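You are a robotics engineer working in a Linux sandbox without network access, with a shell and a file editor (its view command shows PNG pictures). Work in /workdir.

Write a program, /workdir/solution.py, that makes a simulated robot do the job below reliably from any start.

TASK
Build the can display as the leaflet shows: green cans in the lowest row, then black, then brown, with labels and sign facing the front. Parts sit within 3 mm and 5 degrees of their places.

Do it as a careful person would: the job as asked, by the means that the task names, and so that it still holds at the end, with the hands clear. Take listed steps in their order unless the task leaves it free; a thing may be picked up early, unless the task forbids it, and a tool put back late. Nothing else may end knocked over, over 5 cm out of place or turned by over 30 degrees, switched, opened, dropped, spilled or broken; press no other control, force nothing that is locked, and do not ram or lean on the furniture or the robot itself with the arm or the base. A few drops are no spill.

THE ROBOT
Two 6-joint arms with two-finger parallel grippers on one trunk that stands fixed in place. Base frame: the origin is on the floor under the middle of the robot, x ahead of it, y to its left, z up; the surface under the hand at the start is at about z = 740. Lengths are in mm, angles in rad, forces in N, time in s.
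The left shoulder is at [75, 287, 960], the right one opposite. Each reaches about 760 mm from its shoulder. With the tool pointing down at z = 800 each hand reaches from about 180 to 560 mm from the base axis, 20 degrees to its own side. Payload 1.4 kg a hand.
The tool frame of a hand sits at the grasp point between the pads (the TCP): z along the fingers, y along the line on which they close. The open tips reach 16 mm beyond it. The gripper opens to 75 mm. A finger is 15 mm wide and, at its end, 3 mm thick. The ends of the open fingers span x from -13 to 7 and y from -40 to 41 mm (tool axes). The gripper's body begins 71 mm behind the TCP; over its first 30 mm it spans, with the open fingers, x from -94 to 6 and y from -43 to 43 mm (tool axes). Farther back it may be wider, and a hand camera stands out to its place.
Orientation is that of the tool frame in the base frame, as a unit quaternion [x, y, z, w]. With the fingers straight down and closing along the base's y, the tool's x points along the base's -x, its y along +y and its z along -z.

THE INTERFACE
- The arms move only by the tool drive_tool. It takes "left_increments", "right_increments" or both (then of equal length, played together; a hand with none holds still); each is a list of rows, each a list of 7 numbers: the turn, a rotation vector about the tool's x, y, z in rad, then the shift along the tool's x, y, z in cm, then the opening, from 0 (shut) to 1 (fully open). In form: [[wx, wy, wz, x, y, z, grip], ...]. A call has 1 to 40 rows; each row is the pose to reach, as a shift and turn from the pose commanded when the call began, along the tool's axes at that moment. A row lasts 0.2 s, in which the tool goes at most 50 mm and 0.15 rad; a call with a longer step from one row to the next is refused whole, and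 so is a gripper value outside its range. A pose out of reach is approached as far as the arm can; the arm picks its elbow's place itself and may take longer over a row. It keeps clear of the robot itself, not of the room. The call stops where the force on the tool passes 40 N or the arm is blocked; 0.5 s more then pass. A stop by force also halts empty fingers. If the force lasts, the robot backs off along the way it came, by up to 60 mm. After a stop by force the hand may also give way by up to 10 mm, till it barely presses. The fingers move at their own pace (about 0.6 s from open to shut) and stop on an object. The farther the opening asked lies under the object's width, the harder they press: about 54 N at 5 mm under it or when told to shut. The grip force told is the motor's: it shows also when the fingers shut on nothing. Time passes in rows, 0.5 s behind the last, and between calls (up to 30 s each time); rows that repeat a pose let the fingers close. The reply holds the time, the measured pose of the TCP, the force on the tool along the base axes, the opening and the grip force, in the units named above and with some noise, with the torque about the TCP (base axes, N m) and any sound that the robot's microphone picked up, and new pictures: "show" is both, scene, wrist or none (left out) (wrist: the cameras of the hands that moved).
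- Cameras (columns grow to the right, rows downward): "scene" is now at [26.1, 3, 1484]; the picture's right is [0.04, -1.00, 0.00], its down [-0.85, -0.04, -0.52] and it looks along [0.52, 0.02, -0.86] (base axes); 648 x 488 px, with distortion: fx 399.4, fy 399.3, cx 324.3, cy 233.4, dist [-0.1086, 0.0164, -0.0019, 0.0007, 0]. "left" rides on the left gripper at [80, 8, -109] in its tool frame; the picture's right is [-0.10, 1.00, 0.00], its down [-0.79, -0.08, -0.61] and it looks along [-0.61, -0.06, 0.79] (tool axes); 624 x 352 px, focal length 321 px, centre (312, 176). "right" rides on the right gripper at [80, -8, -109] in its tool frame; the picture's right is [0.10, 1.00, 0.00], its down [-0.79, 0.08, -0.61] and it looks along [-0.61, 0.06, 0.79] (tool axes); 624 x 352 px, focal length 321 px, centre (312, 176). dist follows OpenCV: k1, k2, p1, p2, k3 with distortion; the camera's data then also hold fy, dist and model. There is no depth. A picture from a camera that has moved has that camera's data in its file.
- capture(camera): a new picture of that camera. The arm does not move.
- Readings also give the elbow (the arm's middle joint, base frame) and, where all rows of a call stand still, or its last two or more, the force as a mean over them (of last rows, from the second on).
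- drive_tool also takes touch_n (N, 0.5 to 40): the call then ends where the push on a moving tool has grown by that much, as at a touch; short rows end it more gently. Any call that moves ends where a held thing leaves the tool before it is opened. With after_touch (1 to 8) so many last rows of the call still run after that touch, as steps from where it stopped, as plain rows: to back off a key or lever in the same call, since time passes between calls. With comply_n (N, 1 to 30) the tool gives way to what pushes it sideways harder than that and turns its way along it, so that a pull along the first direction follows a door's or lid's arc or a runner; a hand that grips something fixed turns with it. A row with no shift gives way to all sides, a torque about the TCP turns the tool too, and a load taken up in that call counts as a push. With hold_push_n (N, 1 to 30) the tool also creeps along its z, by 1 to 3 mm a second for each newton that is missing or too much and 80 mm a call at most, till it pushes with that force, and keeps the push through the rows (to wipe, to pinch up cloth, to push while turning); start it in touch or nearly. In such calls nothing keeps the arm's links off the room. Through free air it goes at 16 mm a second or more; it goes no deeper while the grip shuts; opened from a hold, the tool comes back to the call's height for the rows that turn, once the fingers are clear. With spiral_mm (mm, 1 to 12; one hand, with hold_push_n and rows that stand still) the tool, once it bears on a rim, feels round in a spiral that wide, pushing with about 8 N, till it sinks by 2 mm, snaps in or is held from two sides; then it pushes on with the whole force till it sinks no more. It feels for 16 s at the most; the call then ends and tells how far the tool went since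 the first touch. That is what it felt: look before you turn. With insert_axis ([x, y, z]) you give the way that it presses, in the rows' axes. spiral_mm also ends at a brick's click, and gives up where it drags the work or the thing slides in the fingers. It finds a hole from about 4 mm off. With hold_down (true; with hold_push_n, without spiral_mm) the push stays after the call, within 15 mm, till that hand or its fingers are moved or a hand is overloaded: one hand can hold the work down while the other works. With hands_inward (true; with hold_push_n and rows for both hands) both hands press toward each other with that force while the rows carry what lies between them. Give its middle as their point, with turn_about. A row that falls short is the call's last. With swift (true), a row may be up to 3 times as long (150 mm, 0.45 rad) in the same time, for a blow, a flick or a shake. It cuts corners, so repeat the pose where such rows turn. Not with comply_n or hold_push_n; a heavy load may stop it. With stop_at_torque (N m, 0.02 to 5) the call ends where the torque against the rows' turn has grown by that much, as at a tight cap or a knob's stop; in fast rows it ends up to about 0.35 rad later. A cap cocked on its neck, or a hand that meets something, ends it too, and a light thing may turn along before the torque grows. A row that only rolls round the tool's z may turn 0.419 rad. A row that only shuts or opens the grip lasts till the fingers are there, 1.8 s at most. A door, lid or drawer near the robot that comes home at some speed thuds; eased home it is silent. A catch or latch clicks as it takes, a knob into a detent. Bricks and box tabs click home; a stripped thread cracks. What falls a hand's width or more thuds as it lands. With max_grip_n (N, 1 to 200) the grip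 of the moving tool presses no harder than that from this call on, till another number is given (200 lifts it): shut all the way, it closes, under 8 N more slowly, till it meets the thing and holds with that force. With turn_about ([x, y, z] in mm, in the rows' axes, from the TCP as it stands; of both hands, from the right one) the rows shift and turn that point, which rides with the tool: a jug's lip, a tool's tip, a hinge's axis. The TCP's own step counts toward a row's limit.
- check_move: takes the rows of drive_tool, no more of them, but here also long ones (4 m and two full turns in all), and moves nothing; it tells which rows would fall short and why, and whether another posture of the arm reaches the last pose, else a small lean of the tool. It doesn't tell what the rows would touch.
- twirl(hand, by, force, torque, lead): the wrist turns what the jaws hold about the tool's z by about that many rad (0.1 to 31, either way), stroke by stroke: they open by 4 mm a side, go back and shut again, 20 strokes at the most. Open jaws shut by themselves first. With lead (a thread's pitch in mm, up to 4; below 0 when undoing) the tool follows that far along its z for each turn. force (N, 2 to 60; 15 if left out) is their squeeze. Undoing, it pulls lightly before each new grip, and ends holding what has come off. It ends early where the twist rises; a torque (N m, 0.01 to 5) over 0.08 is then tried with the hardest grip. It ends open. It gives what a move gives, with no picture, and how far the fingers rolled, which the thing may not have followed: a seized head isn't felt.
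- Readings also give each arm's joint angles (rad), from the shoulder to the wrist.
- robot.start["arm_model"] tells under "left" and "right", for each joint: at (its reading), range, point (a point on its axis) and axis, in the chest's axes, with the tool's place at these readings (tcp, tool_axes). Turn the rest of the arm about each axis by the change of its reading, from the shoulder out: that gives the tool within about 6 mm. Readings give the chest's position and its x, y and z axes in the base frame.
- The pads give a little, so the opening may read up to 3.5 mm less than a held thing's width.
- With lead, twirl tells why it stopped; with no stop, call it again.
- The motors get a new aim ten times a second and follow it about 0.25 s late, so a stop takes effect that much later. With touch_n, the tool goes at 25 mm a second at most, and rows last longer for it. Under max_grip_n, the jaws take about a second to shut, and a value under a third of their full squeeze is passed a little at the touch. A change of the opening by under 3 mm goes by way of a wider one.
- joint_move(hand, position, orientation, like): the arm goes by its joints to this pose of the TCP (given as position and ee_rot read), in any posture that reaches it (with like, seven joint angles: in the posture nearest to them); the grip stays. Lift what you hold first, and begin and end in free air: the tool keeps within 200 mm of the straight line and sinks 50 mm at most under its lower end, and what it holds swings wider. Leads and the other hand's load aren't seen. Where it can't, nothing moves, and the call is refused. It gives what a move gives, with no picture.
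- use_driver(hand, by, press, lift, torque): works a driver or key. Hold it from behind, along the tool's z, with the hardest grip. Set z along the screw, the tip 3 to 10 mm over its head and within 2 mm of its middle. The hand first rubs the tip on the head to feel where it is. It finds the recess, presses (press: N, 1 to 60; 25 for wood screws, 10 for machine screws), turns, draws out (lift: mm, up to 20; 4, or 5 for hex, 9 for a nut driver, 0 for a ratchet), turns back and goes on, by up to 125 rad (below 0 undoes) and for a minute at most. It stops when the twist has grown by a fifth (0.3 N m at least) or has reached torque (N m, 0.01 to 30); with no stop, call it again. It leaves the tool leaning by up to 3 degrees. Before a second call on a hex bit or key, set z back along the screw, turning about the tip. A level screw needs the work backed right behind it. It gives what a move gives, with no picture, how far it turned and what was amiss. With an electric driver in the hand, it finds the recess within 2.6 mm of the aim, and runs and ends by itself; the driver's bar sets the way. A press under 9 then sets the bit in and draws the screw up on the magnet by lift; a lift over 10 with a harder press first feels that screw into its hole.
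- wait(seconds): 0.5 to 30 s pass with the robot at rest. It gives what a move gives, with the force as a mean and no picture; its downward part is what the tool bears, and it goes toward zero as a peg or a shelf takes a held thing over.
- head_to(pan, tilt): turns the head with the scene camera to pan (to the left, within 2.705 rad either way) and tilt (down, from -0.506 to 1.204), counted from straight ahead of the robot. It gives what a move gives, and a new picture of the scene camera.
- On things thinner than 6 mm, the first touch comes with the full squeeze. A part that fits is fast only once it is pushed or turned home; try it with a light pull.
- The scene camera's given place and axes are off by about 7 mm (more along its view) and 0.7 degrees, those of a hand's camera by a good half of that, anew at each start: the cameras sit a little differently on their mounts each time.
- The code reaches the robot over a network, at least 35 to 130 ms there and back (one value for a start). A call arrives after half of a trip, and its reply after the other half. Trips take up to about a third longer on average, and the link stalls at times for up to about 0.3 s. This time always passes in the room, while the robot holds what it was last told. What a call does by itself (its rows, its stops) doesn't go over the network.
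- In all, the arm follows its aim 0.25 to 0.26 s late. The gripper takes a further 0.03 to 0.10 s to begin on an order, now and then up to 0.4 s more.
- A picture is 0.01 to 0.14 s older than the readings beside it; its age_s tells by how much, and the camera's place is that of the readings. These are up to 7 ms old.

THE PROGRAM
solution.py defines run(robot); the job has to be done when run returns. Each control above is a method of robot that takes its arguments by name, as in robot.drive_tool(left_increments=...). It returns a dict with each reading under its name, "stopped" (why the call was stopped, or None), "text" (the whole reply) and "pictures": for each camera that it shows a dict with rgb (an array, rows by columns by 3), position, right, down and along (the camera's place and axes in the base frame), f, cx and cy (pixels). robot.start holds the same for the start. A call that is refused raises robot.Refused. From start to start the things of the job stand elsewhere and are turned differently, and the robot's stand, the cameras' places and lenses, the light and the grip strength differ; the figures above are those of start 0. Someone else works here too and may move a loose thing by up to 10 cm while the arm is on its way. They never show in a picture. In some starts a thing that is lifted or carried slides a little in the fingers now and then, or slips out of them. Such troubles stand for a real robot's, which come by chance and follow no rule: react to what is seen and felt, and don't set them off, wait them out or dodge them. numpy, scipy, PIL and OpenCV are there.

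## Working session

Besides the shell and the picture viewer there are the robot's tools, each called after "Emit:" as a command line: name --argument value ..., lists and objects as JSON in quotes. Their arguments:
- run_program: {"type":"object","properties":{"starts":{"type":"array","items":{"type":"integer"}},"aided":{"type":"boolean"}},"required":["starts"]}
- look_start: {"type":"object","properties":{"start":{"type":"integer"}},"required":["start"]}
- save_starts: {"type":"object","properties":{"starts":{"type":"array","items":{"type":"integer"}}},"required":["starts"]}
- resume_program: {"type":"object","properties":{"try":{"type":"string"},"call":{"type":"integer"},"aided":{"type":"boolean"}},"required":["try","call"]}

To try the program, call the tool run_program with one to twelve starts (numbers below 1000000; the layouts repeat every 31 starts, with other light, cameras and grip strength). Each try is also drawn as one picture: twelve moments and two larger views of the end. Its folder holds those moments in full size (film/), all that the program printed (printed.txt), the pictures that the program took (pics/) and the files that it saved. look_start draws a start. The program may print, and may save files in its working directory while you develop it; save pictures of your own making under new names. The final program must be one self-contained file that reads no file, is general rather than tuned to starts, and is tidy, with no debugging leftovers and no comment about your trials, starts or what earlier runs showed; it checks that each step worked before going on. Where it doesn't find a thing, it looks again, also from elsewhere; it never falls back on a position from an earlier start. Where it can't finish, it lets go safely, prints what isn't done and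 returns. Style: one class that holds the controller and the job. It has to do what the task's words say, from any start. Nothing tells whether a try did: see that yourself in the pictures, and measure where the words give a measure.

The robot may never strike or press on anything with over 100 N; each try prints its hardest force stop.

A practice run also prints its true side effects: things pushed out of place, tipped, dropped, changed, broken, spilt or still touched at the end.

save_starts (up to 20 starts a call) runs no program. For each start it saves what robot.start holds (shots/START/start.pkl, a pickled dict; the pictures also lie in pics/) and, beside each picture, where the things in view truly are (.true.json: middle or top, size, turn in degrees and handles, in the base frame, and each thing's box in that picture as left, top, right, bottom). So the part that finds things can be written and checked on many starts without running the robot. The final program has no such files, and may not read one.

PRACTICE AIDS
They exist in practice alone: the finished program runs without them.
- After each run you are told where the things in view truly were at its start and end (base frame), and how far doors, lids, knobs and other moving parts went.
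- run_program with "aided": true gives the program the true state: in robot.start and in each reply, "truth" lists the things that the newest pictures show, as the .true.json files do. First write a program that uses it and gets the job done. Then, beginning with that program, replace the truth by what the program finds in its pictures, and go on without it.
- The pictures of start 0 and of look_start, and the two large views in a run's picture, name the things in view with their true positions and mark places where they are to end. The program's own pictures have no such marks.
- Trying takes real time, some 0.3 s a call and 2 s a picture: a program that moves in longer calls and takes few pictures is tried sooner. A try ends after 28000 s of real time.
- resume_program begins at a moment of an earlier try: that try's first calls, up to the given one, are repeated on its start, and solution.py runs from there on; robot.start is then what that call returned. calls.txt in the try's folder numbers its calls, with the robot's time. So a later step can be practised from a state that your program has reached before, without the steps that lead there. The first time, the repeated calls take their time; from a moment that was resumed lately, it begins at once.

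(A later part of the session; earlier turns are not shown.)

```bash
cd /workdir; cat src/d_vision.py src/d_words.py
```

```text
# ------------------------------------------------------------------ pictures

ORIENTATIONS = 8
EDGE_NOISE = 0.4


def make_view(picture):
    """A picture without distortion, its lens, and the camera's pose as the robot tells it."""
    image = picture['rgb'].astype(np.float32)
    focal = np.array([picture['f'], picture.get('fy', picture['f'])], float)
    centre = np.array([picture['cx'], picture['cy']]) - 0.5
    mask = np.ones(image.shape[:2], np.uint8)
    if picture.get('dist') is not None:
        lens = np.array([[focal[0], 0, centre[0]], [0, focal[1], centre[1]], [0, 0, 1]])
        wider, centre = lens + [[0, 0, 30], [0, 0, 30], [0, 0, 0]], centre + 30
        maps = cv2.initUndistortRectifyMap(lens, np.array(picture['dist'], float), None, wider,
                                           (image.shape[1] + 60, image.shape[0] + 60), cv2.CV_32FC1)
        image = np.maximum(cv2.remap(image, *maps, cv2.INTER_CUBIC, borderMode=cv2.BORDER_REPLICATE), 0)
        mask = cv2.remap(mask, *maps, cv2.INTER_NEAREST)
    axes = Rotation.from_matrix(np.transpose([picture[key] for key in ('right', 'down', 'along')]))
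    mask = cv2.erode(mask, np.ones((7, 7)), borderValue=0)
    return Record(image=image, mask=mask, focal=focal, centre=centre, maps={},
                  told=pose(picture['position'], axes.as_matrix()))


def project(view, points):
    """Pixels of points that are given in the camera's frame."""
    return points[..., :2] / np.maximum(points[..., 2:], 1) * view.focal + view.centre


def in_picture(view, points):
    pixels = np.round(project(view, points))
    height, width = view.mask.shape
    columns, rows = (np.clip(pixels[..., i], 0, size - 1).astype(int) for i, size in enumerate((width, height)))
    return (view.mask[rows, columns] > 0) & (points[..., Z] > 25)


def colours_at(view, pixels):
    grid = pixels.reshape(len(pixels), -1, 2).astype(np.float32)
    colours = cv2.remap(view.image, grid, None, cv2.INTER_CUBIC, borderMode=cv2.BORDER_REPLICATE)
    return colours.reshape(pixels.shape[:-1] + (3,))


def mask_own_hand(view, mount, opening):
    """Blanks the fingers and the palm in the picture of the hand's own camera."""
    palm = [(x, y, -69) for x in (-100, 9) for y in (-58, 58)]
    tip = [(9, 0, TIP), (9, 1.5, TIP), (-6, 0, TIP), (9, 6.5, -14), (-30, 0, -14), (9, 0, -14)]
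    root = [(9, 0, -14), (9, 6.5, -14), (-30, 0, -14), (9.5, 29, -69), (-75, 0, -69), (9.5, 0, -69)]
    pieces = [(np.array(piece) + EY * opening / 2) * (1, side, 1) for piece in (tip, root) for side in (1, -1)]
    for piece in pieces + [palm]:
        hull = cv2.convexHull(np.round(project(view, apply(inverse(mount), piece))).astype(np.int32))
        cv2.fillConvexPoly(view.mask, hull, 0)
        cv2.polylines(view.mask, [hull], True, 0, 9)


def edge_maps(image, mask, blur):
    """For each orientation, how much more edge there is near a pixel than round about."""
    smooth = cv2.GaussianBlur(np.log(image + 20), (0, 0), 0.8)
    dx, dy = cv2.Sobel(smooth, -1, 1, 0) / 8, cv2.Sobel(smooth, -1, 0, 1) / 8
    xx, xy, yy = (np.einsum('ijk,ijk->ij', a, b) for a, b in ((dx, dx), (dx, dy), (dy, dy)))
    maps = []
    for angle in np.arange(ORIENTATIONS) * np.pi / ORIENTATIONS:
        c, s = np.float32(np.cos(angle)), np.float32(np.sin(angle))
        across = np.maximum(c * c * xx + 2 * c * s * xy + s * s * yy, 0)
        strength = np.clip((np.sqrt(across) - np.sqrt(np.maximum(xx + yy - across, 0))) / 0.06, 0, 1) * mask
        maps.append(cv2.GaussianBlur(strength, (0, 0), blur) - cv2.blur(strength, (int(4 * blur) * 2 + 1,) * 2))
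    return np.array(maps)


def rim_maps(image, mask, blur):
    """For each direction, how much a pale face ends that way near a pixel."""
    pale = cv2.GaussianBlur(np.log(image[..., 2] + 20), (0, 0), 0.6)
    dx, dy = cv2.Sobel(pale, -1, 1, 0) / 8, cv2.Sobel(pale, -1, 0, 1) / 8
    maps = []
    for angle in np.arange(2 * ORIENTATIONS) * np.pi / ORIENTATIONS:
        c, s = np.float32(np.cos(angle)), np.float32(np.sin(angle))
        maps.append(cv2.GaussianBlur(np.tanh(-(c * dx + s * dy) / 0.2) * mask, (0, 0), blur / 2))
    return np.array(maps)


def orientation_of(normals, count=ORIENTATIONS):
    return np.round(np.arctan2(normals[..., 1], normals[..., 0]) / np.pi * ORIENTATIONS).astype(int) % count


def edge_pixels(view, edges, t):
    """Where edge samples fall in the picture: pixels, normals, and the pixels' rates per nudge of t."""
    points = apply(t, edges[:, 0])
    lens = np.zeros((len(edges), 2, 3))
    lens[:, 0, 0] = lens[:, 1, 1] = 1
    lens[:, :, 2] = -points[:, :2] / points[:, 2:]
    lens = lens * view.focal[:, None] / points[:, 2, None, None] @ t[:3, :3]
    along = unit(np.einsum('nij,nj->ni', lens, edges[:, 1]))
    rates = np.concatenate([lens, np.cross(edges[:, None, 0], lens)], axis=2)
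    return project(view, points), along[:, ::-1] * (-1, 1), rates


def find_edges(view, pixels, normals, darker, reach):
    """How far along each normal the likeliest edge lies, and whether there is one."""
    steps = np.arange(-reach - 1, reach + 1.1, 0.5)
    lines = pixels[:, None] + steps[:, None] * normals[:, None]
    along = normals[:, None, ::-1] * (1.5, -1.5)
    before, middle, after = (colours_at(view, lines + k * along) for k in (-1, 0, 1))
    profile = (before + middle + after) / 3
    change = profile[:, 2:] - profile[:, :-2]
    slope = norm(change) / np.sqrt(3)
    centre = slope[:, 1:-1]
    peaks = (centre >= slope[:, :-2]) & (centre > slope[:, 2:]) & (centre > 2.5 + 0.012 * profile[:, 2:-2].mean(axis=2))
    peaks &= change[:, 1:-1].sum(axis=2) * darker[:, None] <= 0
    peaks &= centre > 0.5 * norm(after - before)[:, 2:-2]
    merit = peaks * np.minimum(centre, 25) * np.exp(-0.5 * (steps[2:-2] / (0.6 * reach)) ** 2)
    rows, best = np.arange(len(pixels)), merit.argmax(axis=1)
    a, b, c = (slope[rows, best + k] for k in range(3))
    return steps[best + 2] + 0.25 * (a - c) / np.minimum(a - 2 * b + c, -1e-6), merit[rows, best] > 0


def refine(view, edges, expected, covariance, guess):
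    """Draws a pose onto the picture's edges. Gives it with its information and share of hits."""
    prior, t = inverse(covariance), guess
    for reach in (4.0, 3.0, 2.0, 2.0):
        pixels, normals, rates = edge_pixels(view, edges, t)
        rates = np.einsum('ni,nij->nj', normals, rates)
        darker = (rates[:, :3] * edges[:, 4]).sum(axis=1)
        gaps, found = find_edges(view, pixels, normals, darker, reach)
        step, drift = np.zeros(6), offset(expected, t)
        for _ in range(3):
            rest = gaps - rates @ step
            weights = found / (1 + (rest / (0.3 * reach)) ** 2) ** 2 / EDGE_NOISE ** 2 / max(2, len(edges) / 30)
            information, pull = rates.T @ (rates * weights[:, None]), rates.T @ (weights * gaps)
            step = np.linalg.solve(information + prior, pull - prior @ drift)
        seen = t @ nudge(np.linalg.solve(information + 0.05 * prior, pull - 0.05 * prior @ drift))
        t = t @ nudge(step)
    drift = offset(expected, t)
    share = np.mean(found * np.exp(-0.5 * ((gaps - rates @ step) / 0.7) ** 2))
    return Record(pose=t, seen=seen, information=information, share=share, surprise=drift @ prior @ drift)


def rough_guesses(view, edges, expected, covariance, random):
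    """The few poses, out of all that the covariance allows, under which the edges fit best."""
    edges = edges[::len(edges) // 150 + 1]
    pixels, normals, rates = edge_pixels(view, edges, expected)
    root = np.linalg.cholesky(covariance)
    across = np.einsum('ni,nij->nj', normals, rates) @ root
    _, sizes, modes = np.linalg.svd(across / np.sqrt(len(edges)), full_matrices=False)
    if sizes[0] < 0.9:
        return [expected]
    blur = 1.2 if sizes[0] < 6 else 2.4
    if blur not in view.maps:
        view.maps[blur] = edge_maps(view.image, view.mask, blur)
    maps, kinds = view.maps[blur], orientation_of(normals)
    moves = (rates @ root @ modes.T).reshape(-1, 6).T.astype(np.float32)

    def merits(trials):
        at = (trials.astype(np.float32) @ moves).reshape(len(trials), -1, 2) + (pixels + 0.5).astype(np.float32)
        at = np.clip(at.astype(np.int32), 0, np.array(maps.shape[:0:-1], np.int32) - 1)
        return maps[kinds, at[..., 1], at[..., 0]].mean(axis=1) - 0.002 * (trials ** 2).sum(axis=1)

    count = int(np.clip(12 * np.prod(1 + 1.5 * sizes / blur), 300, 30000))
    trials = random.normal(0, 1.4, (count, 6)) * (sizes > 0.3)
    trials[0] = 0
    trials = trials[np.argsort(-merits(trials))[:24]]
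    for scale in (2.0, 1.2, 0.7, 0.4):
        steps = random.normal(size=(len(trials), 30, 6)) * np.minimum(0.6, scale * blur / (sizes + 1e-6)) * (sizes > 0.3)
        steps[:, 0] = 0
        near = trials[:, None] + steps
        trials = near[np.arange(len(near)), merits(near.reshape(-1, 6)).reshape(len(near), -1).argmax(axis=1)]
    chosen = []
    for trial in trials[np.argsort(-merits(trials))]:
        if len(chosen) < 4 and all(norm((trial - other) * sizes) > 2 for other in chosen):
            chosen.append(trial)
    return [expected @ nudge(root @ modes.T @ trial) for trial in chosen]


def match(view, edges, expected, covariance, random):
    """The best fit of the edges near the expected pose; 'lead' is its margin over another fit."""
    fits = [refine(view, edges, expected, covariance, guess)
            for guess in rough_guesses(view, edges, expected, covariance, random)]
    for fit in fits:
        fit.merit = fit.share - 0.006 * fit.surprise
    best = max(fits, key=lambda fit: fit.merit)
    pixels, normals, _ = edge_pixels(view, edges, best.pose)
    best.lead = 1.0
    for fit in fits:
        apart = ((project(view, apply(fit.pose, edges[:, 0])) - pixels) * normals).sum(axis=1)
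        if np.sqrt(np.mean(apart ** 2)) > 2:
            best.lead = min(best.lead, best.merit - fit.merit)
    return best


def from_above(view, camera, height, low, high, step):
    """The picture laid out on a level plane: columns go along x, rows along y. Also its mask."""
    to_camera = inverse(camera)
    lens = np.array([[view.focal[0], 0, view.centre[0]], [0, view.focal[1], view.centre[1]], [0, 0, 1]])
    warp = lens @ np.c_[to_camera[:3, :2] * step, apply(to_camera, (*low, height))]
    size = tuple(int(n) for n in (np.asarray(high) - low) / step)
    image, mask = (cv2.warpPerspective(layer, warp, size, flags=cv2.WARP_INVERSE_MAP | cv2.INTER_LINEAR)
                   for layer in (view.image, view.mask))
    depth = warp[2, 0] * np.arange(size[0]) + warp[2, 1] * np.arange(size[1])[:, None] + warp[2, 2]
    return image, cv2.erode(mask * (depth > 25), np.ones((3, 3)))


def candidates(view, camera, shape, floor, low, high, count):
    """The likeliest upright poses of a shape whose middle lies in a rectangle, by its top edges."""
    step, rim = 2.5, 72
    edges = shape.edges[(shape.edges[:, 2:4, Z].max(axis=1) > 0.9) & (np.abs(shape.edges[:, 1, Z]) < 0.1)]
    edges = np.vstack([edges[::len(edges) // 160 + 1]] + [
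        edge((x + way * radius, -2, z + height / 2), (x + way * radius, 2, z + height / 2), (EZ, -way * EX), step=0.5)
        for x, z, height, radius in shape.pegs for way in (1, -1)])
    kinds = orientation_of(edges[:, 1])
    weights = np.bincount(kinds)[kinds] ** -0.6
    low = np.array(low, float)
    make_maps = rim_maps if shape.pale else edge_maps
    maps = {z: make_maps(*from_above(view, camera, floor + z, low - rim * step, np.add(high, rim * step), step), 1.2)
            for z in set(np.round(edges[:, 0, Z]))}
    rows, columns = (size - 2 * rim for size in next(iter(maps.values())).shape[1:])
    shade = np.log(from_above(view, camera, floor + BASE_TOP, low - rim * step, np.add(high, rim * step), step)[0][..., 0] + 20)
    shade = np.minimum(cv2.morphologyEx(shade, cv2.MORPH_BLACKHAT, np.ones((7, 7))), 0.7) / 70
    yaws = [0.0] if shape.round else np.arange(0, 180 if shape.symmetric else 360, 2.5) * RAD
    merit, best_yaw = np.full((rows, columns), -1e3, np.float32), np.zeros((rows, columns))
    for yaw in yaws:
        turned = edges @ spin(Z, yaw)[:3, :3].T
        total = np.zeros_like(merit)
        cells = np.round(turned[:, 0, :2] / step).astype(int) + rim
        kinds = orientation_of(turned[:, 2] + turned[:, 3], 2 * ORIENTATIONS)
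        for (x, y), z, kind, weight in zip(cells, np.round(edges[:, 0, Z]), kinds, weights / weights.sum()):
            total += np.float32(weight) * maps[z][kind % len(maps[z]), y:y + rows, x:x + columns]
        for x, y, _ in np.round(apply(spin(Z, yaw), np.reshape(shape.slits, (-1, 3))) / step).astype(int) + rim:
            total += shade[y:y + rows, x:x + columns]
        best_yaw[total > merit] = yaw
        merit = np.maximum(merit, total)
    ys, xs = np.nonzero(merit == cv2.dilate(merit, np.ones((7, 7))))
    order = np.argsort(-merit[ys, xs])[:count]
    return [(flat(*(low + step * np.array([x, y])), best_yaw[y, x], floor), merit[y, x])
            for y, x in zip(ys[order], xs[order])]


# ------------------------------------------------------------------ print: labels, strip and sign

LABEL_HEIGHTS = np.arange(8.0, 49.0, 2.0)
LABEL_NORMALS = -spin(Z, np.arange(360) * RAD)[:, :3, Y]
# Patches of the label: from and to degrees right of its front, from and to height, how fully covered.
LABEL_INK = ((-82, -73, 3, 52, 0.5), (70, 79, 3, 52, 0.5), (-29, 52, 34, 45, 0.3), (-28, -23, 34, 47, 0.9),
             (-13, -8, 34, 45, 0.9), (-1, 4, 34, 45, 0.9), (11, 16, 34, 45, 0.9), (24, 29, 34, 45, 0.9),
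             (35, 39, 34, 39, 0.8), (46, 51, 34, 45, 0.9), (-31, 57, 22, 26, 0.35), (-31, 10, 9, 12, 0.25),
             (29, 60, 9, 12, 0.25), (-59, -57, 22, 42, 0.25), (-43, -41, 22, 42, 0.25), (-54, -46, 9, 20, 0.15))
LABEL_WHITE = ((-152, -101, 10, 46, 0.8), (92, 137, 12, 43, 1.0), (99, 130, 21, 38, 0.3))
# The channel that shows the print best, and how bright paper and ink are in it.
LABEL_TONES = {'green': (0, 0.55, 0.15), 'black': (2, 0.25, 0.9), 'brown': (2, 0.35, 0.8)}


def label_picture(colour):
    _, paper, ink = LABEL_TONES[colour]
    picture = np.full((len(LABEL_HEIGHTS), 360), paper)
    for patches, tone in ((LABEL_INK, ink), (LABEL_WHITE, 1.0)):
        for left, right, low, high, cover in patches:
            rows = (LABEL_HEIGHTS >= low) & (LABEL_HEIGHTS <= high)
            picture[np.ix_(rows, np.arange(left, right + 1))] = paper + cover * (tone - paper)
    return gaussian_filter(picture, (0.5, 1.5), mode=('nearest', 'wrap'))


def detail_of(picture, weights):
    """An unrolled can without its shading."""
    picture = np.log(picture)
    mean, total = (gaussian_filter(a, (3, 14), mode=('nearest', 'wrap')) for a in (picture * weights, weights))
    return picture - mean / (total + 1e-6)


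def label_match(colours, weights, colour):
    """How well an unrolled can fits the label, for each degree that the can may be turned by."""
    def correlate(a, b):
        return np.fft.irfft((np.fft.rfft(a) * np.conj(np.fft.rfft(b))).sum(axis=0))

    seen = detail_of(colours[..., LABEL_TONES[colour][0]], weights)
    model = detail_of(label_picture(colour), np.ones_like(weights))
    return correlate(seen * weights, model) / np.sqrt(
        ((seen ** 2 * weights).sum() + 1) * (correlate(weights, model ** 2) + 0.01 * weights.sum()))


def label_tones(colours, weights, turn):
    """How green and how brown a can is: by its paper, and by the print's contrast in red and blue."""
    picture = np.roll(label_picture('black'), turn, axis=1)
    paper = (gaussian_filter(picture, (0.7, 3), mode=('nearest', 'wrap')) < 0.3) & (weights > 0)
    red, green, blue = np.log(np.median(colours[paper if paper.any() else weights > 0], axis=0))
    model = detail_of(picture, weights) * weights
    in_red, in_blue = (abs((detail_of(colours[..., channel], weights) * model).sum()) for channel in (0, 2))
    return np.array([green - red, 1.5 * red - blue - 1.5 * min(in_red / (in_blue + 1e-6), 1.0)])


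def lead_of(scores):
    """The best of 360 scores, in degrees, and by how much it beats those of other turns."""
    best = int(scores.argmax())
    return best, scores[best] - np.roll(scores, -best)[14:-14].max()


# ------------------------------------------------------------------ the room

LEAFLET_HALF, LEAFLET_HEIGHT = 216.0, 380.0
TRUNK = [((-300, -425, 0), (160, 425, 920)), ((-300, -90, 0), (90, 90, 1600)),
         ((30, 242, 900), (120, 332, 1005)), ((30, -332, 900), (120, -242, 1005))]


def find_room(view, camera):
    """The x of the table's front edge, the y of its left edge and the leaflet's foot, if it shows."""
    step, low = 2.5, np.array([100.0, -400.0])
    image, mask = from_above(view, camera, TABLE, low, (1000, 750), step)
    xs, ys = (low[i] + step * np.arange(size) for i, size in enumerate(image.shape[1::-1]))
    warmth = np.log(image[..., 0] + 10) - np.log(image[..., 2] + 10)
    middle_x, middle_y = (xs > 320) & (xs < 620), (ys > 0) & (ys < 400)
    wood = (warmth > 0.6 * np.median(warmth[middle_y][:, middle_x])) & (mask > 0)
    front = xs[(xs < 400) & (wood[middle_y].mean(axis=0) < 0.45)].max(initial=150.0) + 8
    left = ys[(ys > 300) & (wood[:, (xs > 280) & (xs < 820)].mean(axis=1) < 0.2)].min(initial=750.0)
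    grid = np.stack([*np.meshgrid(*[step * np.arange(-104, 105)] * 2), np.zeros((209, 209))], axis=-1)
    best, leaflet = 0.55, None
    for yaw in np.arange(-24, 25, 2) * RAD:
        behind, beside = np.moveaxis(apply(spin(Z, -yaw), grid)[..., :2], -1, 0)
        sheet = (behind > 0) & (behind < 25) & (np.abs(beside) < LEAFLET_HALF)
        round_it = (behind > -15) & (behind < 25) & (np.abs(beside) < LEAFLET_HALF + 20) & ~sheet
        merit = cv2.filter2D(wood.astype(np.float32), -1, round_it / round_it.sum() - sheet / sheet.sum())
        merit *= (xs > 500) & (xs < 830)
        row, column = np.unravel_index(merit.argmax(), merit.shape)
        if merit[row, column] > best:
            best, leaflet = merit[row, column], flat(xs[column], ys[row], yaw)
    return front, left, leaflet
```

```bash
cd /workdir; cat src/e_est.py
```

```text
# ------------------------------------------------------------------ the robot at work

STOCK = {'base': 1, 'long row': 2, 'short row': 1, 'side': 2, 'sign': 1, 'can': 8}
REST_FLOOR = TABLE + 8
FREE = 1e4
SURE_OF_FRONT, GOOD_PLAN, ATTEMPTS, TRIES = 0.12, 12.0, 10, 12
BASE_SPOT, FACING = (360.0, 0.0), -np.pi / 2
BASE_DRAG, BASE_GYRATION = 6.5, 105.0
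UNSEEN_ROOM = [((150, -900, 0), (1000, 900, TABLE + 185)), ((620, -900, 0), (1000, 900, 1200)),
               ((-300, 465, 0), (1000, 900, 2000))]
# Per arm: the place of its root; zero, flex, sag and play of its joints; its camera's mount; the remainder.
ARM_DOUBT = np.array([spread(18, 1.0), [0.03, 0.03, 0.04, 0.08, 0.06, 0.06], [0.15] * 3 + [0.4] * 3,
                      [0.002] * 3 + [0.02] * 3, [0.003] * 6, spread((3, 3, 4.5), 0.3), spread(0.7, 0.17)])
JOINT_DRIFT = np.array([0.02, 0.02, 0.03, 0.1, 0.07, 0.07])
JOLT = np.array([[0.2], [0.15], [0.3], [0.1], [0.5], [0], [3]])
ROOT, ERRORS, MOUNT, SLACK = 0, slice(1, 5), 5, 6


class DisplayBuilder:
    """Keeps a picture of the world, moves the arms in it and builds the display."""

    def __init__(self, robot):
        self.robot = robot
        self.random = np.random.default_rng(0)
        self.state, self.covariance = np.zeros(0), np.zeros((0, 0))
        self.head = Record(name='scene', slot=self.allot(spread((6, 6, 9), 0.6)))
        self.left, self.right = self.hands = [self.make_hand(name) for name in ('left', 'right')]
        self.parts, self.base = [], None
        self.room = Record(parent=None, pose=shift(), slot=self.allot(np.zeros(6)), front=175.0, left=450.0,
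                           rest=[], solids=solids_of(UNSEEN_ROOM, shift()))
        self.places = make_places()
        self.take_readings(robot.start)

    def make_hand(self, name):
        start = self.robot.start
        arm = arm_geometry(start, name)
        joints = np.array(start[name + '_joint angles'])[JOINTS]
        tool = shift(*arm.root) @ link_frames(arm, joints)[6]
        view = make_view(start['pictures'][name])
        mask_own_hand(view, inverse(tool) @ view.told, FULL_OPENING)
        return Record(name=name, arm=arm, slot=self.allot(ARM_DOUBT.ravel()), joints=joints, aim=joints, command=tool,
                      mount=inverse(tool) @ view.told, field=Record(mask=view.mask, focal=view.focal, centre=view.centre),
                      grip=FULL_OPENING, lag=np.zeros(6),
                      way=np.full(6, STILL), lags=FRICTION_LAG.copy(), side=1 if name == 'left' else -1, held=None)

    # ---- what is believed about arms, cameras and parts

    def allot(self, doubt):
        first = len(self.state)
        self.state = np.concatenate([self.state, np.zeros(len(doubt))])
        self.covariance = np.pad(self.covariance, (0, len(doubt)))
        self.covariance[first:, first:] = np.diag(np.square(doubt))
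        return np.arange(first, len(self.state))

    def errors(self, hand):
        return self.state[hand.slot].reshape(-1, 6)

    def true_joints(self, hand):
        terms = error_terms(hand.arm, hand.joints, hand.joints - hand.aim)
        return hand.joints + (terms * self.errors(hand)[ERRORS]).sum(axis=0)

    def root(self, hand):
        return shift(*hand.arm.root) @ nudge(self.errors(hand)[ROOT])

    def links(self, hand, joints):
        frames = self.root(hand) @ link_frames(hand.arm, joints)
        frames[..., 6, :, :] = frames[..., 6, :, :] @ nudge(self.errors(hand)[SLACK])
        return frames

    def frame(self, thing):
        """The true pose of a hand, a view or a part, and its nudge per change of the state."""
        rates = np.zeros((6, len(self.state)))
        if thing is None:
            return shift(), rates
        if hasattr(thing, 'arm'):
            frames = self.links(thing, self.true_joints(thing))
            tool = frames[6]
            axes, pivots = joint_axes(thing.arm, frames)
            twists = np.c_[np.cross(axes, tool[:3, 3] - pivots) @ tool[:3, :3], axes @ tool[:3, :3]].T
            terms = error_terms(thing.arm, thing.joints, thing.joints - thing.aim)
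            rates[:, thing.slot] = np.hstack([adjoint(inverse(tool) @ self.root(thing)),
                                              *(twists * term for term in terms), np.zeros((6, 6)), np.eye(6)])
            return tool, rates
        local = thing.pose @ nudge(self.state[thing.slot])
        outer, rates = self.frame(thing.parent)
        rates = adjoint(inverse(local)) @ rates
        rates[:, thing.slot] += np.eye(6)
        return outer @ local, rates

    def where(self, thing):
        return self.frame(thing)[0]

    def relation(self, viewer, thing):
        """The pose of a thing as seen from another, and its nudge per change of the state."""
        (a, a_rates), (b, b_rates) = self.frame(viewer), self.frame(thing)
        seen = inverse(a) @ b
        return seen, b_rates - adjoint(inverse(seen)) @ a_rates

    def doubt(self, viewer, thing):
        rates = self.relation(viewer, thing)[1]
        return rates @ self.covariance @ rates.T

    def fuse(self, viewer, thing, seen, information):
        """Takes in a measured pose of a thing: one iterated Kalman update."""
        total = np.zeros(len(self.state))
        for _ in range(3):
            expected, rates = self.relation(viewer, thing)
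            cross = self.covariance @ rates.T
            gain = cross @ np.linalg.solve(np.eye(6) + information @ rates @ cross, information)
            step = gain @ (offset(expected, seen) + rates @ total) - total
            self.state, total = self.state + step, total + step
        self.covariance = self.covariance - gain @ cross.T
        self.covariance = (self.covariance + self.covariance.T) / 2
        for part in self.parts:
            part.pose = part.pose @ nudge(self.state[part.slot])
            self.state[part.slot] = 0

    def pin(self, viewer, thing, seen, doubt):
        self.fuse(viewer, thing, seen, np.diag(1 / np.square(doubt)))

    def loosen(self, part, doubt):
        self.covariance[part.slot, part.slot] += np.square(doubt)

    def restate(self, slot, rates):
        """Lets these numbers of the state stand for this mix of the old ones."""
        self.covariance[slot] = rates @ self.covariance
        self.covariance[:, slot] = self.covariance @ rates.T

    def attach(self, part, parent):
        """Makes a part ride with a hand or another part, or with nothing."""
        part.pose, rates = self.relation(parent, part)
        part.parent = parent
        self.restate(part.slot, rates)

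    def put(self, part, parent, t, doubt):
        """Forgets where a part was and takes it to be at t."""
        part.parent, part.pose = parent, t
        self.restate(part.slot, np.zeros((6, len(self.state))))
        self.loosen(part, doubt)

    def turn_belief(self, part, angle):
        """Turns what is believed of a part about its own upright axis."""
        part.pose = part.pose @ spin(Z, angle)
        self.restate(part.slot, adjoint(spin(Z, -angle)) @ np.eye(len(self.state))[part.slot])

    def take_readings(self, reply):
        for hand in self.hands:
            joints = np.array(reply[hand.name + '_joint angles'])[JOINTS]
            if reply.get('stopped'):
                hand.command = shift(*hand.arm.root) @ link_frames(hand.arm, joints)[6]
                hand.aim = joints
            kept, slack = np.exp(-norm(joints - hand.joints) / 0.6), hand.slot[-6:]
            self.state[slack] *= kept
            self.restate(slack, kept * np.eye(len(self.state))[slack])
            self.covariance[slack, slack] += (1 - kept ** 2) * ARM_DOUBT[SLACK] ** 2
            swing = np.minimum(np.abs(joints - hand.aim - hand.lag), 0.05)
            self.covariance[hand.slot[6:12], hand.slot[6:12]] += (JOINT_DRIFT * swing) ** 2
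            hand.joints, hand.lag, hand.opening = joints, joints - hand.aim, reply[hand.name + '_grip_width']

    def of_kind(self, *kinds):
        return [part for part in self.parts if part.shape.kind in kinds]

    def known(self, *kinds):
        return [part for part in self.of_kind(*kinds) if not part.lost]

    def solids(self, parts):
        return [solid for part in parts for solid in solids_of(part.shape.boxes, self.where(part), part.shape.round)]

    def in_room(self, solids):
        t = self.where(self.room)
        return [(t @ middle, half, is_round) for middle, half, is_round in solids]

    def balls(self, hand):
        return arm_balls(self.links(hand, self.true_joints(hand)), hand.opening)

    # ---- seeing

    def picture(self, camera):
        """A new view from the head or a hand."""
        view = make_view(self.robot.capture(camera=camera.name)['pictures'][camera.name])
        if camera is self.head:
            view.parent, view.pose, view.slot = None, view.told, camera.slot
            return view
        view.parent, view.pose, view.slot = camera, camera.mount, camera.slot.reshape(-1, 6)[MOUNT]
        if camera.opening > FULL_OPENING - 3 and np.trace(self.doubt(camera, view)[:3, :3]) > 0.5:
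            self.match_fingers(view, camera)
        mask_own_hand(view, self.relation(camera, view)[0], camera.opening)
        view.maps.clear()
        return view

    def match_fingers(self, view, hand):
        """Finds how the camera really sits on the hand, from the fingers in its picture."""
        expected = self.relation(view, hand)[0]
        edges = finger_edges(hand.opening)
        edges = edges[project(view, apply(expected, edges[:, 0]))[:, 1] < 255]
        fit = match(view, edges, expected, self.doubt(view, hand), self.random)
        if fit.share > 0.5 and fit.lead > 0.05:
            self.take_fit(view, hand, fit)

    def take_fit(self, view, thing, fit):
        """Takes in a fit. A hand sees the panel that it holds on edge, which tells nothing of its slip."""
        floor = np.diag(spread(0.1 + norm(fit.pose[:3, 3]) / 1500, 0.1) ** 2)
        if view.parent is not None and thing is view.parent.held and thing.shape.pale:
            floor += np.diag(spread((20, 0, 20), (0, 20, 0)) ** 2)
        self.fuse(view, thing, fit.seen, fit.information @ inverse(np.eye(6) + floor @ fit.information))

    def unhidden(self, view, camera, points, part=None):
        """Which points of the room this view shows. The part that they lie on hides none of them."""
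        shown = in_picture(view, apply(inverse(camera), points))
        if shown.any():
            eye, rest = camera[:3, 3], points[shown]
            if not hasattr(view, 'solids'):
                view.solids = [(other, self.solids([other])) for other in self.parts if not other.lost]
                view.balls = [self.balls(hand) for hand in self.hands if hand is not view.parent]
            solids = self.in_room(self.room.rest) + [solid for other, own in view.solids if other is not part for solid in own]
            hidden = behind_solids(eye, rest, solids, -0.3)
            for centres, radii in view.balls:
                hidden |= behind_balls(eye, rest, centres, radii + 5)
            shown[shown] = ~hidden
        return shown

    def visible_edges(self, view, camera, shape, t, part=None):
        eye = apply(inverse(t), camera[:3, 3])
        edges = outline_from(shape, eye)
        rays = unit(eye - edges[:, 0])
        facing = np.einsum('nkj,nj->nk', edges[:, 2:4], rays).max(axis=1) > 0.08
        edges = edges[facing & (np.abs((edges[:, 1] * rays).sum(axis=1)) < 0.95)]
        edges = edges[self.unhidden(view, camera, apply(t, edges[:, 0]), part)]
        if shape.round:
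            return edges
        return edges[~behind_solids(eye, edges[:, 0], solids_of(shape.boxes[:3] if shape.pegs else shape.boxes, shift()), -0.6)]

    def fit_part(self, view, part, leeway=0.0):
        """The fit of a part in a view, or None if too little of it is in sight."""
        camera, t = self.where(view), self.where(part)
        edges = self.visible_edges(view, camera, part.shape, t, part)
        if len(edges) < 25:
            return None
        doubt = self.doubt(view, part) + np.diag(spread(0.3, 0.1) ** 2 + leeway ** 2)
        fit = match(view, edges, inverse(camera) @ t, doubt, self.random)
        moved = norm(project(view, apply(fit.pose, edges[:, 0])) - project(view, apply(inverse(camera) @ t, edges[:, 0])))
        if moved.mean() > 6:
            edges = self.visible_edges(view, t @ inverse(fit.pose), part.shape, t, part)
            if len(edges) < 25:
                return None
            again = refine(view, edges, inverse(camera) @ t, doubt, fit.pose)
            vars(fit).update(vars(again))
        fit.count = len(edges)
        fit.good = fit.share > 0.5 and fit.lead > 0.06 and fit.surprise < 30
        return fit

    def look(self, camera):
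        """Takes a picture and brings every part in it up to date. Gives the view."""
        view = self.picture(camera)
        view.seen = []
        self.match_all(view)
        self.match_each(view)
        if len(view.odd) > len(view.seen):
            self.loosen(camera, spread(2, 0.2) if camera is self.head else (ARM_DOUBT * JOLT).ravel())
            self.match_all(view)
            self.match_each(view)
        for part, share in view.odd:
            if part.parent is None:
                leeway = self.standing_doubt(part.shape, 6, 2.5)
                fit = self.fit_part(view, part, leeway)
                if fit and fit.good and fit.share > max(0.62, min(share + 0.15, 0.75)):
                    self.loosen(part, leeway)
                    self.take_fit(view, part, fit)
                    view.seen.append(part.number)
        view.missed = [part.number for part, share in view.odd if share < 0.35 and part.number not in view.seen]
        for number in view.missed:
            self.parts[number].misses += 1
        for number in view.seen:
            self.parts[number].misses = 0
            self.read_print(view, self.parts[number])
        return view

    def match_all(self, view):
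        """Where the camera's pose is in doubt, finds it from all standing parts at once."""
        parts = [part for part in self.parts if not part.lost and (part.parent is None or part.place)]
        if not parts or np.trace(self.doubt(view, parts[0])[:3, :3]) < 25:
            return
        camera, anchor = self.where(view), self.where(parts[0])
        edges = []
        for part in parts:
            t = self.where(part)
            own, t = self.visible_edges(view, camera, part.shape, t, part), inverse(anchor) @ t
            edges.append(own @ t[:3, :3].T + np.outer(np.eye(5)[0], t[:3, 3]))
        edges = np.vstack(edges)
        if len(edges) > 60:
            fit = match(view, edges, inverse(camera) @ anchor, self.doubt(view, parts[0]), self.random)
            if fit.share > 0.2 and fit.lead > 0.03:
                middle = shift(*edges[:, 0].mean(axis=0))
                rough = adjoint(middle) * spread(3, 0.8)
                self.fuse(view, parts[0], fit.seen, fit.information @ inverse(np.eye(6) + rough @ rough.T @ fit.information))

    def match_each(self, view):
        """Fits the parts one by one, the best shown first. Those in sight that do not fit are odd."""
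        eye = self.where(view)
        waiting = [(len(self.visible_edges(view, eye, part.shape, self.where(part), part)), part.number)
                   for part in self.parts if not part.lost and part.number not in view.seen]
        waiting = [self.parts[i] for count, i in sorted(waiting, reverse=True) if count >= 25]
        for _ in range(2):
            before, view.odd = len(view.seen), []
            for part in waiting:
                fit = self.fit_part(view, part)
                if fit and fit.good:
                    self.take_fit(view, part, fit)
                    view.seen.append(part.number)
                elif fit:
                    view.odd.append((part, fit.share))
            waiting = [part for part in waiting if part.number not in view.seen]
            if len(view.seen) == before:
                break

    def read_print(self, view, part):
        """Learns from what is printed on a part which way it faces."""
        camera, t = self.where(view), self.where(part)
        scale = view.focal[0] / norm(t[:3, 3] - camera[:3, 3])

        def sample(points, normals, least=0.2):
            points, normals = apply(t, points), normals @ t[:3, :3].T
            facing = (unit(camera[:3, 3] - points) * normals).sum(axis=-1)
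            shown = self.unhidden(view, camera, points.reshape(-1, 3), part).reshape(facing.shape)
            colours = np.maximum(colours_at(view, project(view, apply(inverse(camera), points))), 0) + 8
            return colours, shown * np.maximum(facing - least, 0)

        if part.shape.round:
            colours, weights = sample(26.2 * LABEL_NORMALS + LABEL_HEIGHTS[:, None, None] * EZ, LABEL_NORMALS)
            if weights.sum() > 100:
                self.read_label(part, colours, weights, np.sqrt(weights.sum()) * scale / 20)
        elif part.shape.marks is not None and part.front < 2 * SURE_OF_FRONT:
            for sign in (1, -1):
                colours, weights = sample(part.shape.marks * (sign, sign, 1), -sign * EY,
                                          max(0.2, 1.3 / scale / part.shape.print_size))
                greenness = np.log(colours[:, 1] / colours[:, 0]) - part.shape.plain
                part.front += sign * scale * np.mean(weights * np.clip(greenness / 0.1, -1, 1.5))
            if part.front < 0:
                self.turn_belief(part, np.pi)
                part.front *= -1

    def read_label(self, part, colours, weights, worth):
        scores = max((label_match(colours, weights, colour) for colour in ROW_COLOURS), key=np.max)
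        turn, lead = lead_of(scores)
        worth *= np.clip(lead / 0.2, 0.2, 1)
        part.tones.append((*label_tones(colours, weights, turn), worth))
        part.label = 0.6 * part.label + worth * scores
        turn, part.front = lead_of(part.label)
        part.label = np.roll(part.label, -turn)
        self.turn_belief(part, turn * RAD)

    def colour_of(self, can):
        """The three greenest cans are the green ones, and the two brownest of the rest the brown."""
        def tone(part, which):
            tones = np.array(part.tones + [(-0.1, -0.5, 0.01)])
            return np.average(tones[:, which], weights=tones[:, 2])

        cans = sorted(self.of_kind('can'), key=lambda part: -tone(part, 0))
        cans[3:] = sorted(cans[3:], key=lambda part: -tone(part, 1))
        return ('green', 'green', 'green', 'brown', 'brown', 'black', 'black', 'black')[
            [part.number for part in cans].index(can.number)]

    def search(self, view, shape, floor, low, high, most, part=None):
        """Fits of a shape, upright on this floor, in places that no other part takes. The best come first."""
        camera = self.where(view)
        taken = self.solids([other for other in self.parts if other is not part and not other.lost])
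        doubt = np.diag(spread((3, 3, 5), (0.5, 0.5, 2)) ** 2)
        fits = []
        for t, merit in candidates(view, camera, shape, floor, low, high, 6 + 2 * most):
            edges = self.visible_edges(view, camera, shape, t, part)
            if len(edges) >= (30 if shape.round else 60) and np.mean(distances(apply(t, shape.hull), taken) < 0) < 0.1:
                fits.append(match(view, edges, inverse(camera) @ t, doubt, self.random))
                fits[-1].place, fits[-1].merit = t, merit
        return sorted((fit for fit in fits if fit.share > 0.4), key=lambda fit: -fit.merit - 0.3 * fit.share)

    def discover(self, view):
        """Adds the parts that this view shows and that were not known yet, or were lost."""
        for kind, count in STOCK.items():
            shape, wanted = SHAPES[kind], count - len(self.known(kind))
            floor = REST_FLOOR if shape.pale else TABLE
            for fit in self.search(view, shape, floor, (180, -620), (800, 620), wanted) if wanted else []:
                overlap = np.mean(distances(apply(fit.place, shape.hull), self.solids(self.known(*STOCK))) < 2)
                if len(self.known(kind)) < count and overlap < 0.1:
                    if len(self.of_kind(kind)) < count:
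                        self.parts.append(Record(number=len(self.parts), shape=shape, slot=self.allot(np.zeros(6)),
                                                 lost=True, place=None))
                    part = next(part for part in self.of_kind(kind) if part.lost)
                    vars(part).update(lost=False, misses=0, front=0.0, tones=[], label=np.zeros(360))
                    self.put(part, None, fit.place, self.standing_doubt(shape, 30, 5))
                    self.take_fit(view, part, fit)
        vars(view).pop('solids', None)

    @staticmethod
    def standing_doubt(shape, mm, degrees):
        lean = {'side': (1.5, 0.1), 'sign': (3.0, 0.1)}.get(shape.kind, (0.03, 0.03))
        return spread((mm, mm, 0.2), (*lean, degrees))
```

```bash
cd /workdir; cat src/f_move.py
```

```text
    # ---- moving an arm

    def joints_for(self, hand, tools):
        """The true joint angles for these poses of the tool, and how far (rad) they keep from the limits."""
        errors = self.errors(hand)
        joints, elbow = solve_arm(hand.arm, inverse(self.root(hand)) @ tools @ inverse(nudge(errors[SLACK])))
        return joints, np.minimum(self.leeway(hand, joints), elbow - LEAST_BEND)

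    def leeway(self, hand, joints):
        read = joints - (error_terms(hand.arm, joints, 0.0) * self.errors(hand)[ERRORS]).sum(axis=-2)
        return np.minimum(read - hand.arm.limits[:, 0], hand.arm.limits[:, 1] - read).min(axis=-1) - 0.05

    def load_lag(self, hand, joints, wrench=None):
        """How far the joints give way under what the hand holds and under a force and moment on it."""
        frames, load = link_frames(hand.arm, joints), np.zeros_like(joints)
        if wrench is not None:
            load += torques(hand.arm, frames, 6, NONE, wrench[..., None, :3])
            load += (joint_axes(hand.arm, frames)[0] * wrench[..., None, 3:]).sum(axis=-1)
        if hand.held is not None:
            shape = hand.held.shape
            load += torques(hand.arm, frames, 6, apply(hand.held.pose, shape.middle), -9.81 * shape.kg * EZ)
        return load / STIFFNESS

    def aims_for(self, hand, path, wrench=None):
        """The commands under which the joints truly take this path, against friction and load.

        A joint is led by its friction while it moves. Till then it is left in the middle of its dead band.
        """
        give = self.load_lag(hand, path, wrench)
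        last, hand.way, ways = self.true_joints(hand), np.full(6, STILL), []
        for joints in path - give + self.load_lag(hand, path):
            moves = np.abs(joints - last) > 0.002
            hand.way, last = np.where(moves, joints > last, hand.way), np.where(moves, joints, last)
            ways.append(hand.way)
        lag, read = np.vstack([hand.lags, hand.lags.mean(axis=0)])[np.array(ways), range(6)] + give, path
        for _ in range(2):
            read = path - (error_terms(hand.arm, read, lag) * self.errors(hand)[ERRORS]).sum(axis=-2)
        return read - lag

    def drive(self, hand, aims, grips=None):
        """Plays joint commands as rows of drive_tool."""
        def tool_at(joints):
            return shift(*hand.arm.root) @ link_frames(hand.arm, joints)[6]

        rows, last, grip = [], hand.aim, hand.grip
        for aim, next_grip in zip(aims, grips or [hand.grip] * len(aims)):
            aim = np.clip(aim, hand.arm.limits[:, 0] + 0.005, hand.arm.limits[:, 1] - 0.005)
            step = offset(tool_at(last), tool_at(aim))
            count = int(max(norm(step[:3]) / 47, norm(step[3:]) / 0.142)) + 1
            rows += [(last + (aim - last) * (i + 1) / count, grip if i + 1 < count else next_grip) for i in range(count)]
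            last, grip = aim, next_grip
        for first in range(0, len(rows), 40):
            chunk, increments = rows[first:first + 40], []
            for aim, grip in chunk:
                step = offset(hand.command, tool_at(aim))
                increments.append([float(value) for value in (*step[3:], *step[:3] / 10, grip / FULL_OPENING)])
            reply = self.robot.drive_tool(**{hand.name + '_increments': increments})
            hand.aim, hand.grip = chunk[-1]
            hand.command = tool_at(hand.aim)
            self.take_readings(reply)
            if reply.get('stopped'):
                raise RuntimeError(f"the {hand.name} arm stopped: {reply['stopped']}")
            if 'out of reach' in reply['text']:
                self.regain_command(hand, reply)
                raise RuntimeError(f'the {hand.name} arm fell short')

    def regain_command(self, hand, reply):
        """After a row that fell short the commanded pose is unknown, so a known one is set by joint_move."""
        hand.aim, hand.command = hand.joints, shift(*hand.arm.root) @ link_frames(hand.arm, hand.joints)[6]
        for away in (0, 10, 25):
            tool = shift(away, 0, away) @ hand.command
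            try:
                moved = self.robot.joint_move(hand=hand.name, position=tool[:3, 3].tolist(),
                                              orientation=Rotation.from_matrix(tool[:3, :3]).as_quat().tolist(),
                                              like=list(reply[hand.name + '_joint angles']))
            except self.robot.Refused:
                continue
            hand.aim, hand.command = solve_arm(hand.arm, shift(*-hand.arm.root) @ tool)[0], tool
            return self.take_readings(moved)

    def follow(self, hand, path, free=True):
        """Takes the joints along a path and lets them come to rest. In free air, their lag tells their friction."""
        aims = self.aims_for(hand, np.array(path))
        moved = np.flatnonzero(hand.way != STILL)
        ways, rest = (hand.way[moved], moved), aims[-1].copy()
        rest[moved] += (hand.lags - hand.lags.mean(axis=0))[ways]
        self.drive(hand, [*aims, *[aims[-1]] * 3, rest])
        if free:
            lag = (hand.joints - aims[-1] - self.load_lag(hand, hand.joints))[moved]
            surprise = np.clip(lag, FRICTION_LAG[ways] - 0.035, FRICTION_LAG[ways] + 0.035) - hand.lags[ways]
            hand.lags[:, moved] += 0.2 * surprise
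            hand.lags[ways] += 0.45 * surprise

    def glide(self, hand, tools, step=8.0, free=True):
        """Takes the tool straight from pose to pose, so many mm in a row."""
        way = [self.where(hand)]
        for tool in tools:
            way += between(way[-1], tool, step, step / 130)
        joints, leeway = self.joints_for(hand, np.array(way[1:]))
        if leeway.min() < -0.06:
            raise RuntimeError(f'the {hand.name} arm cannot reach that far')
        self.follow(hand, joints, free)

    def line_up(self, hand, tool, toe, weights, height=0.0):
        """Brings the tool this high over a pose, so that the shoulder joint alone would lower it through that pose.

        The joints stick and slip, so each correction moves as few of them as will do. Gives the
        joints at the pose, and how far the shoulder joint turns for a mm of descent.
        """
        for attempt in range(9):
            now = self.true_joints(hand)
            tools = self.links(hand, now + np.vstack([np.zeros(6), np.eye(6) / 1000]))[:, 6] @ toe
            miss, *moved = (weights * offset(tool @ toe, t) for t in tools)
            rates, sink = 1000 * (np.array(moved) - miss).T, np.eye(6)[SHOULDER] / 1000 / (tools[0] - tools[1 + SHOULDER])[Z, 3]
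            options = []
            for used in product(*[(1,) if joint == SHOULDER else (0, 1) for joint in range(6)]):
                step = -np.linalg.lstsq(rates * used, miss, rcond=None)[0] * used
                scatter = np.delete(rates, Z, axis=0) * used * SCATTER
                options.append((((miss + rates @ step) ** 2).sum() + (scatter ** 2).sum() + 0.1 * sum(used), step))
            step = min(options, key=lambda option: option[0])[1]
            left = step[SHOULDER] / sink[SHOULDER]
            if abs(left - height) > 5 and attempt < 6:
                path = np.linspace(now, self.joints_for(hand, tool)[0] - height * sink, int(abs(left - height) / 6) + 3)[1:]
            elif np.count_nonzero(step) > 1 and attempt < 8:
                step = np.sign(step) * np.maximum(np.abs(step), 0.0021)
                path = [now + step * (np.arange(6) != SHOULDER)]
            else:
                return now + left * sink, sink
            self.follow(hand, path)

    def press(self, hand, stops, pushes, toe):
        """Moves slowly from posture to posture, while the point toe of the tool comes to push with these forces."""
        stops, pushes = np.vstack([self.true_joints(hand), stops]), np.vstack([NONE, pushes])
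        marks = self.marks(hand, stops)
        rows = np.maximum(norm(np.diff(marks, axis=0)).max(axis=1) / 3.5, norm(np.diff(pushes, axis=0)) / 0.35).astype(int) + 1
        path, forces = (np.vstack([[*np.linspace(a, b, count + 1)[1:], b, b] for a, b, count in zip(ends, ends[1:], rows)])
                        for ends in (stops, -pushes))
        moments = np.cross(self.links(hand, path)[:, 6, :3, :3] @ toe, forces)
        self.drive(hand, self.aims_for(hand, path, np.c_[forces, moments]))

    def set_grip(self, hand, opening):
        """Moves the fingers, after taking the strain out of the joints."""
        if abs(opening - hand.grip) > 0.5:
            self.drive(hand, [hand.joints] * 3, [hand.grip, opening, opening])

    # ---- finding a way

    def obstacles(self, *without):
        """All solids but the table, the parts in a hand and those named."""
        skip = {part.number for part in (*without, *(hand.held for hand in self.hands)) if part is not None}
        return self.in_room(self.room.solids + self.room.rest) + solids_of(TRUNK, shift()) + self.solids(
            [part for part in self.parts if part.number not in skip and not part.lost])

    def clearance(self, hand, joints, solids, apart=45.0):
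        """How far the arm and what it holds keep from the table, the solids and the other arm."""
        frames = self.links(hand, joints)
        centres, radii = arm_balls(frames, hand.opening)
        if hand.held is not None:
            hull = apply(hand.held.pose, hand.held.shape.hull)
            centres = np.concatenate([centres, apply(frames[:, 6], hull)], axis=1)
            radii = np.concatenate([radii, np.zeros(len(hull))])
        gaps = np.minimum(distances(centres, solids), centres[..., Z] - TABLE)
        other = self.other(hand)
        middles, sizes = self.balls(other)
        middles, sizes = middles[FINGERS - 1::2], sizes[FINGERS - 1::2] + apart
        gaps = np.minimum(gaps, (norm(centres[:, :, None] - middles) - sizes).min(axis=2))
        return (gaps - radii).min(axis=1)

    def other(self, hand):
        return self.left if hand is self.right else self.right

    def route(self, hand, goal, solids):
        """A chain of postures to the goal: short, well clear of everything, and low under a load."""
        wanted = 24 + min(self.unsureness(hand), 20)
        ends = np.array([self.true_joints(hand), goal])
        tools = self.links(hand, np.linspace(*ends, 4))[:, 6]
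        lifts = [shift(-back, 0, up) @ tools for up in (15, 40, 80, 130, 200) for back in (0, up / 2, up)]
        lifted, leeway = self.joints_for(hand, np.vstack(lifts))
        shares = self.random.uniform(-0.1, 1.1, (40, 1))
        strays = ends[0] + shares * (ends[1] - ends[0]) + self.random.normal((0, -0.15, 0, 0, 0, 0), 0.25, (40, 6))
        nodes = np.vstack([lifted[leeway > 0], strays[self.leeway(hand, strays) > 0]])
        nodes = np.vstack([ends, nodes[self.clearance(hand, nodes, solids) > 8]])
        marks, end_gaps = self.marks(hand, nodes), self.clearance(hand, ends, solids)
        lengths = norm(marks[:, None] - marks).max(axis=2) + 100 * np.abs(nodes[:, None] - nodes).max(axis=2)
        high = 1 + np.maximum(marks[:, 0, Z] - TABLE - 100, 0) / (1000 if hand.held is None else 400)
        plain = lengths * (high[:, None] + high) / 2 + 40
        costs, tried = 1.5 * plain, np.zeros(plain.shape, bool)

        def cheapest(table):
            before, chain = dijkstra(table, indices=0, return_predecessors=True)[1], [1]
            while chain[0] > 0:
                chain.insert(0, before[chain[0]])
            return chain if chain[0] == 0 else []

        for _ in range(600):
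            chain = cheapest(costs)
            untried = [(a, b) for a, b in zip(chain, chain[1:]) if not tried[a, b]]
            for a, b in untried:
                joints = np.linspace(nodes[a], nodes[b], int(lengths[a, b] / 16) + 3)
                gaps = self.clearance(hand, joints, solids)
                away = norm(self.marks(hand, joints)[:, None] - marks[:2]).max(axis=2)
                short = np.minimum((end_gaps + away / 4).min(axis=1), wanted) - gaps
                passable = (gaps > np.minimum((end_gaps - 2 + away / 30).min(axis=1), 6)).all()
                costs[a, b] = costs[b, a] = passable * plain[a, b] * (1 + np.mean(np.maximum(short, 0) ** 2) / 20)
                tried[a, b] = tried[b, a] = True
                if not passable:
                    break
            if not untried:
                break
        chain = cheapest(costs * tried)
        if not chain:
            raise RuntimeError(f'no clear way for the {hand.name} arm')
        return nodes[chain]

    def unsureness(self, hand):
        return np.sqrt(np.trace(self.doubt(self.room, hand)[:3, :3]))

    def marks(self, hand, joints):
        """Three points that ride with the tool, to measure how far apart postures are."""
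        return apply(self.links(hand, joints)[:, 6], [(0, 0, 0), (90, 0, -110), (0, 90, 0)])

    def travel(self, hand, tool):
        """Takes the tool to a pose by a clear way, gently at each corner and where the way is tight."""
        solids, path = self.obstacles(), []
        chain = self.route(hand, self.joints_for(hand, tool)[0], solids)
        for a, b in zip(chain, chain[1:]):
            joints = np.linspace(a, b, 25)
            tools = self.links(hand, joints)[:, 6]
            steps = np.array([offset(*pair) for pair in zip(tools, tools[1:])])
            steps = np.maximum(norm(steps[:, :3]), 300 * norm(steps[:, 3:])) + 1e-6
            ramp = np.minimum(np.cumsum(steps), np.cumsum(steps[::-1])[::-1])
            pace = np.clip(self.clearance(hand, joints[1:], solids), 12, 36 if hand.held is None else 30)
            rows = np.append(0, np.cumsum(steps / np.minimum(pace, 6 + 3 * np.sqrt(ramp))))
            shares = np.interp(np.linspace(0, rows[-1], int(rows[-1]) + 2)[1:], rows, np.linspace(0, 1, 25))
            path += [a + (b - a) * share for share in shares]
        self.follow(hand, path)

    def park(self, hand):
        """Brings a hand out of the head's sight and the other arm's way."""
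        tool = shift(240, 360 * hand.side, 1080) @ spin(Z, 0.3 * hand.side) @ spin(Y, -0.6) @ DOWN
        if norm(self.where(hand)[:3, 3] - tool[:3, 3]) > 60:
            self.travel(hand, tool)

    def viewpoints(self, hand, middle, apart=45.0):
        """Free poses of a hand from which its camera looks at a point, and its joints there."""
        heading = np.arctan2(*(middle - hand.arm.root)[1::-1])
        sight = hand.mount[:3, :3] @ unit((0, -0.2, 1))
        tools = np.array([shift(*middle) @ spin(Z, heading + turn * RAD) @ spin(Y, -tilt * RAD) @ DOWN
                          @ shift(*-hand.mount[:3, 3] - far * sight)
                          for turn in range(-100, 101, 20) for tilt in range(-30, 50, 15) for far in (260, 330, 400)])
        joints, leeway = self.joints_for(hand, tools)
        usable = (leeway > 0.05) & (self.clearance(hand, joints, self.obstacles(), apart) > 30 + min(self.unsureness(hand), 25))
        return tools[usable], joints[usable]

    def peek(self, hand, points, normal=None, count=1):
        """Looks at some points through a hand's camera, from where it sees the most of them."""
        (tools, joints), solids = self.viewpoints(hand, points.mean(axis=0)), self.obstacles()
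        merits, (centres, radii) = np.zeros(len(tools)), self.balls(self.other(hand))
        for i, camera in enumerate(tools @ hand.mount):
            eye = camera[:3, 3]
            shown = in_picture(hand.field, apply(inverse(camera), points))
            shown &= ~behind_solids(eye, points, solids, -1) & ~behind_balls(eye, points, centres, radii)
            facing = 1.0 if normal is None else np.maximum(unit(eye - points) @ normal - 0.2, 0)
            merits[i] = np.mean(shown * facing / np.sqrt(norm(eye - points)))
        merits *= self.random.uniform(0.85, 1, len(tools)) / (1 + 0.15 * joints[:, 5] ** 2)
        view = None
        for _ in range(count if merits.any() else 0):
            away = norm(self.marks(hand, joints) - self.marks(hand, hand.joints[None])).max(axis=1)
            best = tools[np.argmax(merits / (1 + away / 1500))]
            self.travel(hand, best)
            view = self.look(hand)
            merits *= np.minimum(norm(tools[:, :3, :3] - best[:3, :3]).max(axis=1), 0.5)
        return view

    def take_post(self, hand, part):
        """Puts a hand where its camera will tell best how a part lies to the base."""
        t, field = self.where(part), Record(parent=hand, **vars(hand.field))
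        others = [other for other in self.known(*STOCK) if other is not part and (other is self.base or other.place)]
        known = inverse(4 * self.doubt(self.base, part) + np.diag(spread(1, 0.5) ** 2))

        def information(camera, thing):
            where = self.where(thing)
            edges = self.visible_edges(field, camera, thing.shape, where, thing)
            _, normals, rates = edge_pixels(field, edges, inverse(camera) @ where)
            rates = np.einsum('ni,nij->nj', normals, rates) @ adjoint(inverse(where) @ t)
            return rates.T @ rates / max(2, len(edges) / 30) * (len(edges) > 30)

        def error(tool):
            own, rest = (inverse(sum(information(tool @ hand.mount, thing) for thing in things) + np.diag(doubt ** -2))
                         for things, doubt in (([part], spread(50, 30)), (others, spread(3, 0.7))))
            return np.diag(inverse(inverse(own + rest) + known)) @ (1, 1, 1, 3000, 8000, 8000)

        tools, joints = self.viewpoints(hand, apply(t, part.shape.middle * (1, 1, 0.5)), 85.0)
        some = self.random.permutation(len(tools))[:50]
        if len(some):
            self.travel(hand, tools[min(some, key=lambda i: error(tools[i]) * (1 + 0.1 * joints[i, 5] ** 2))])
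```

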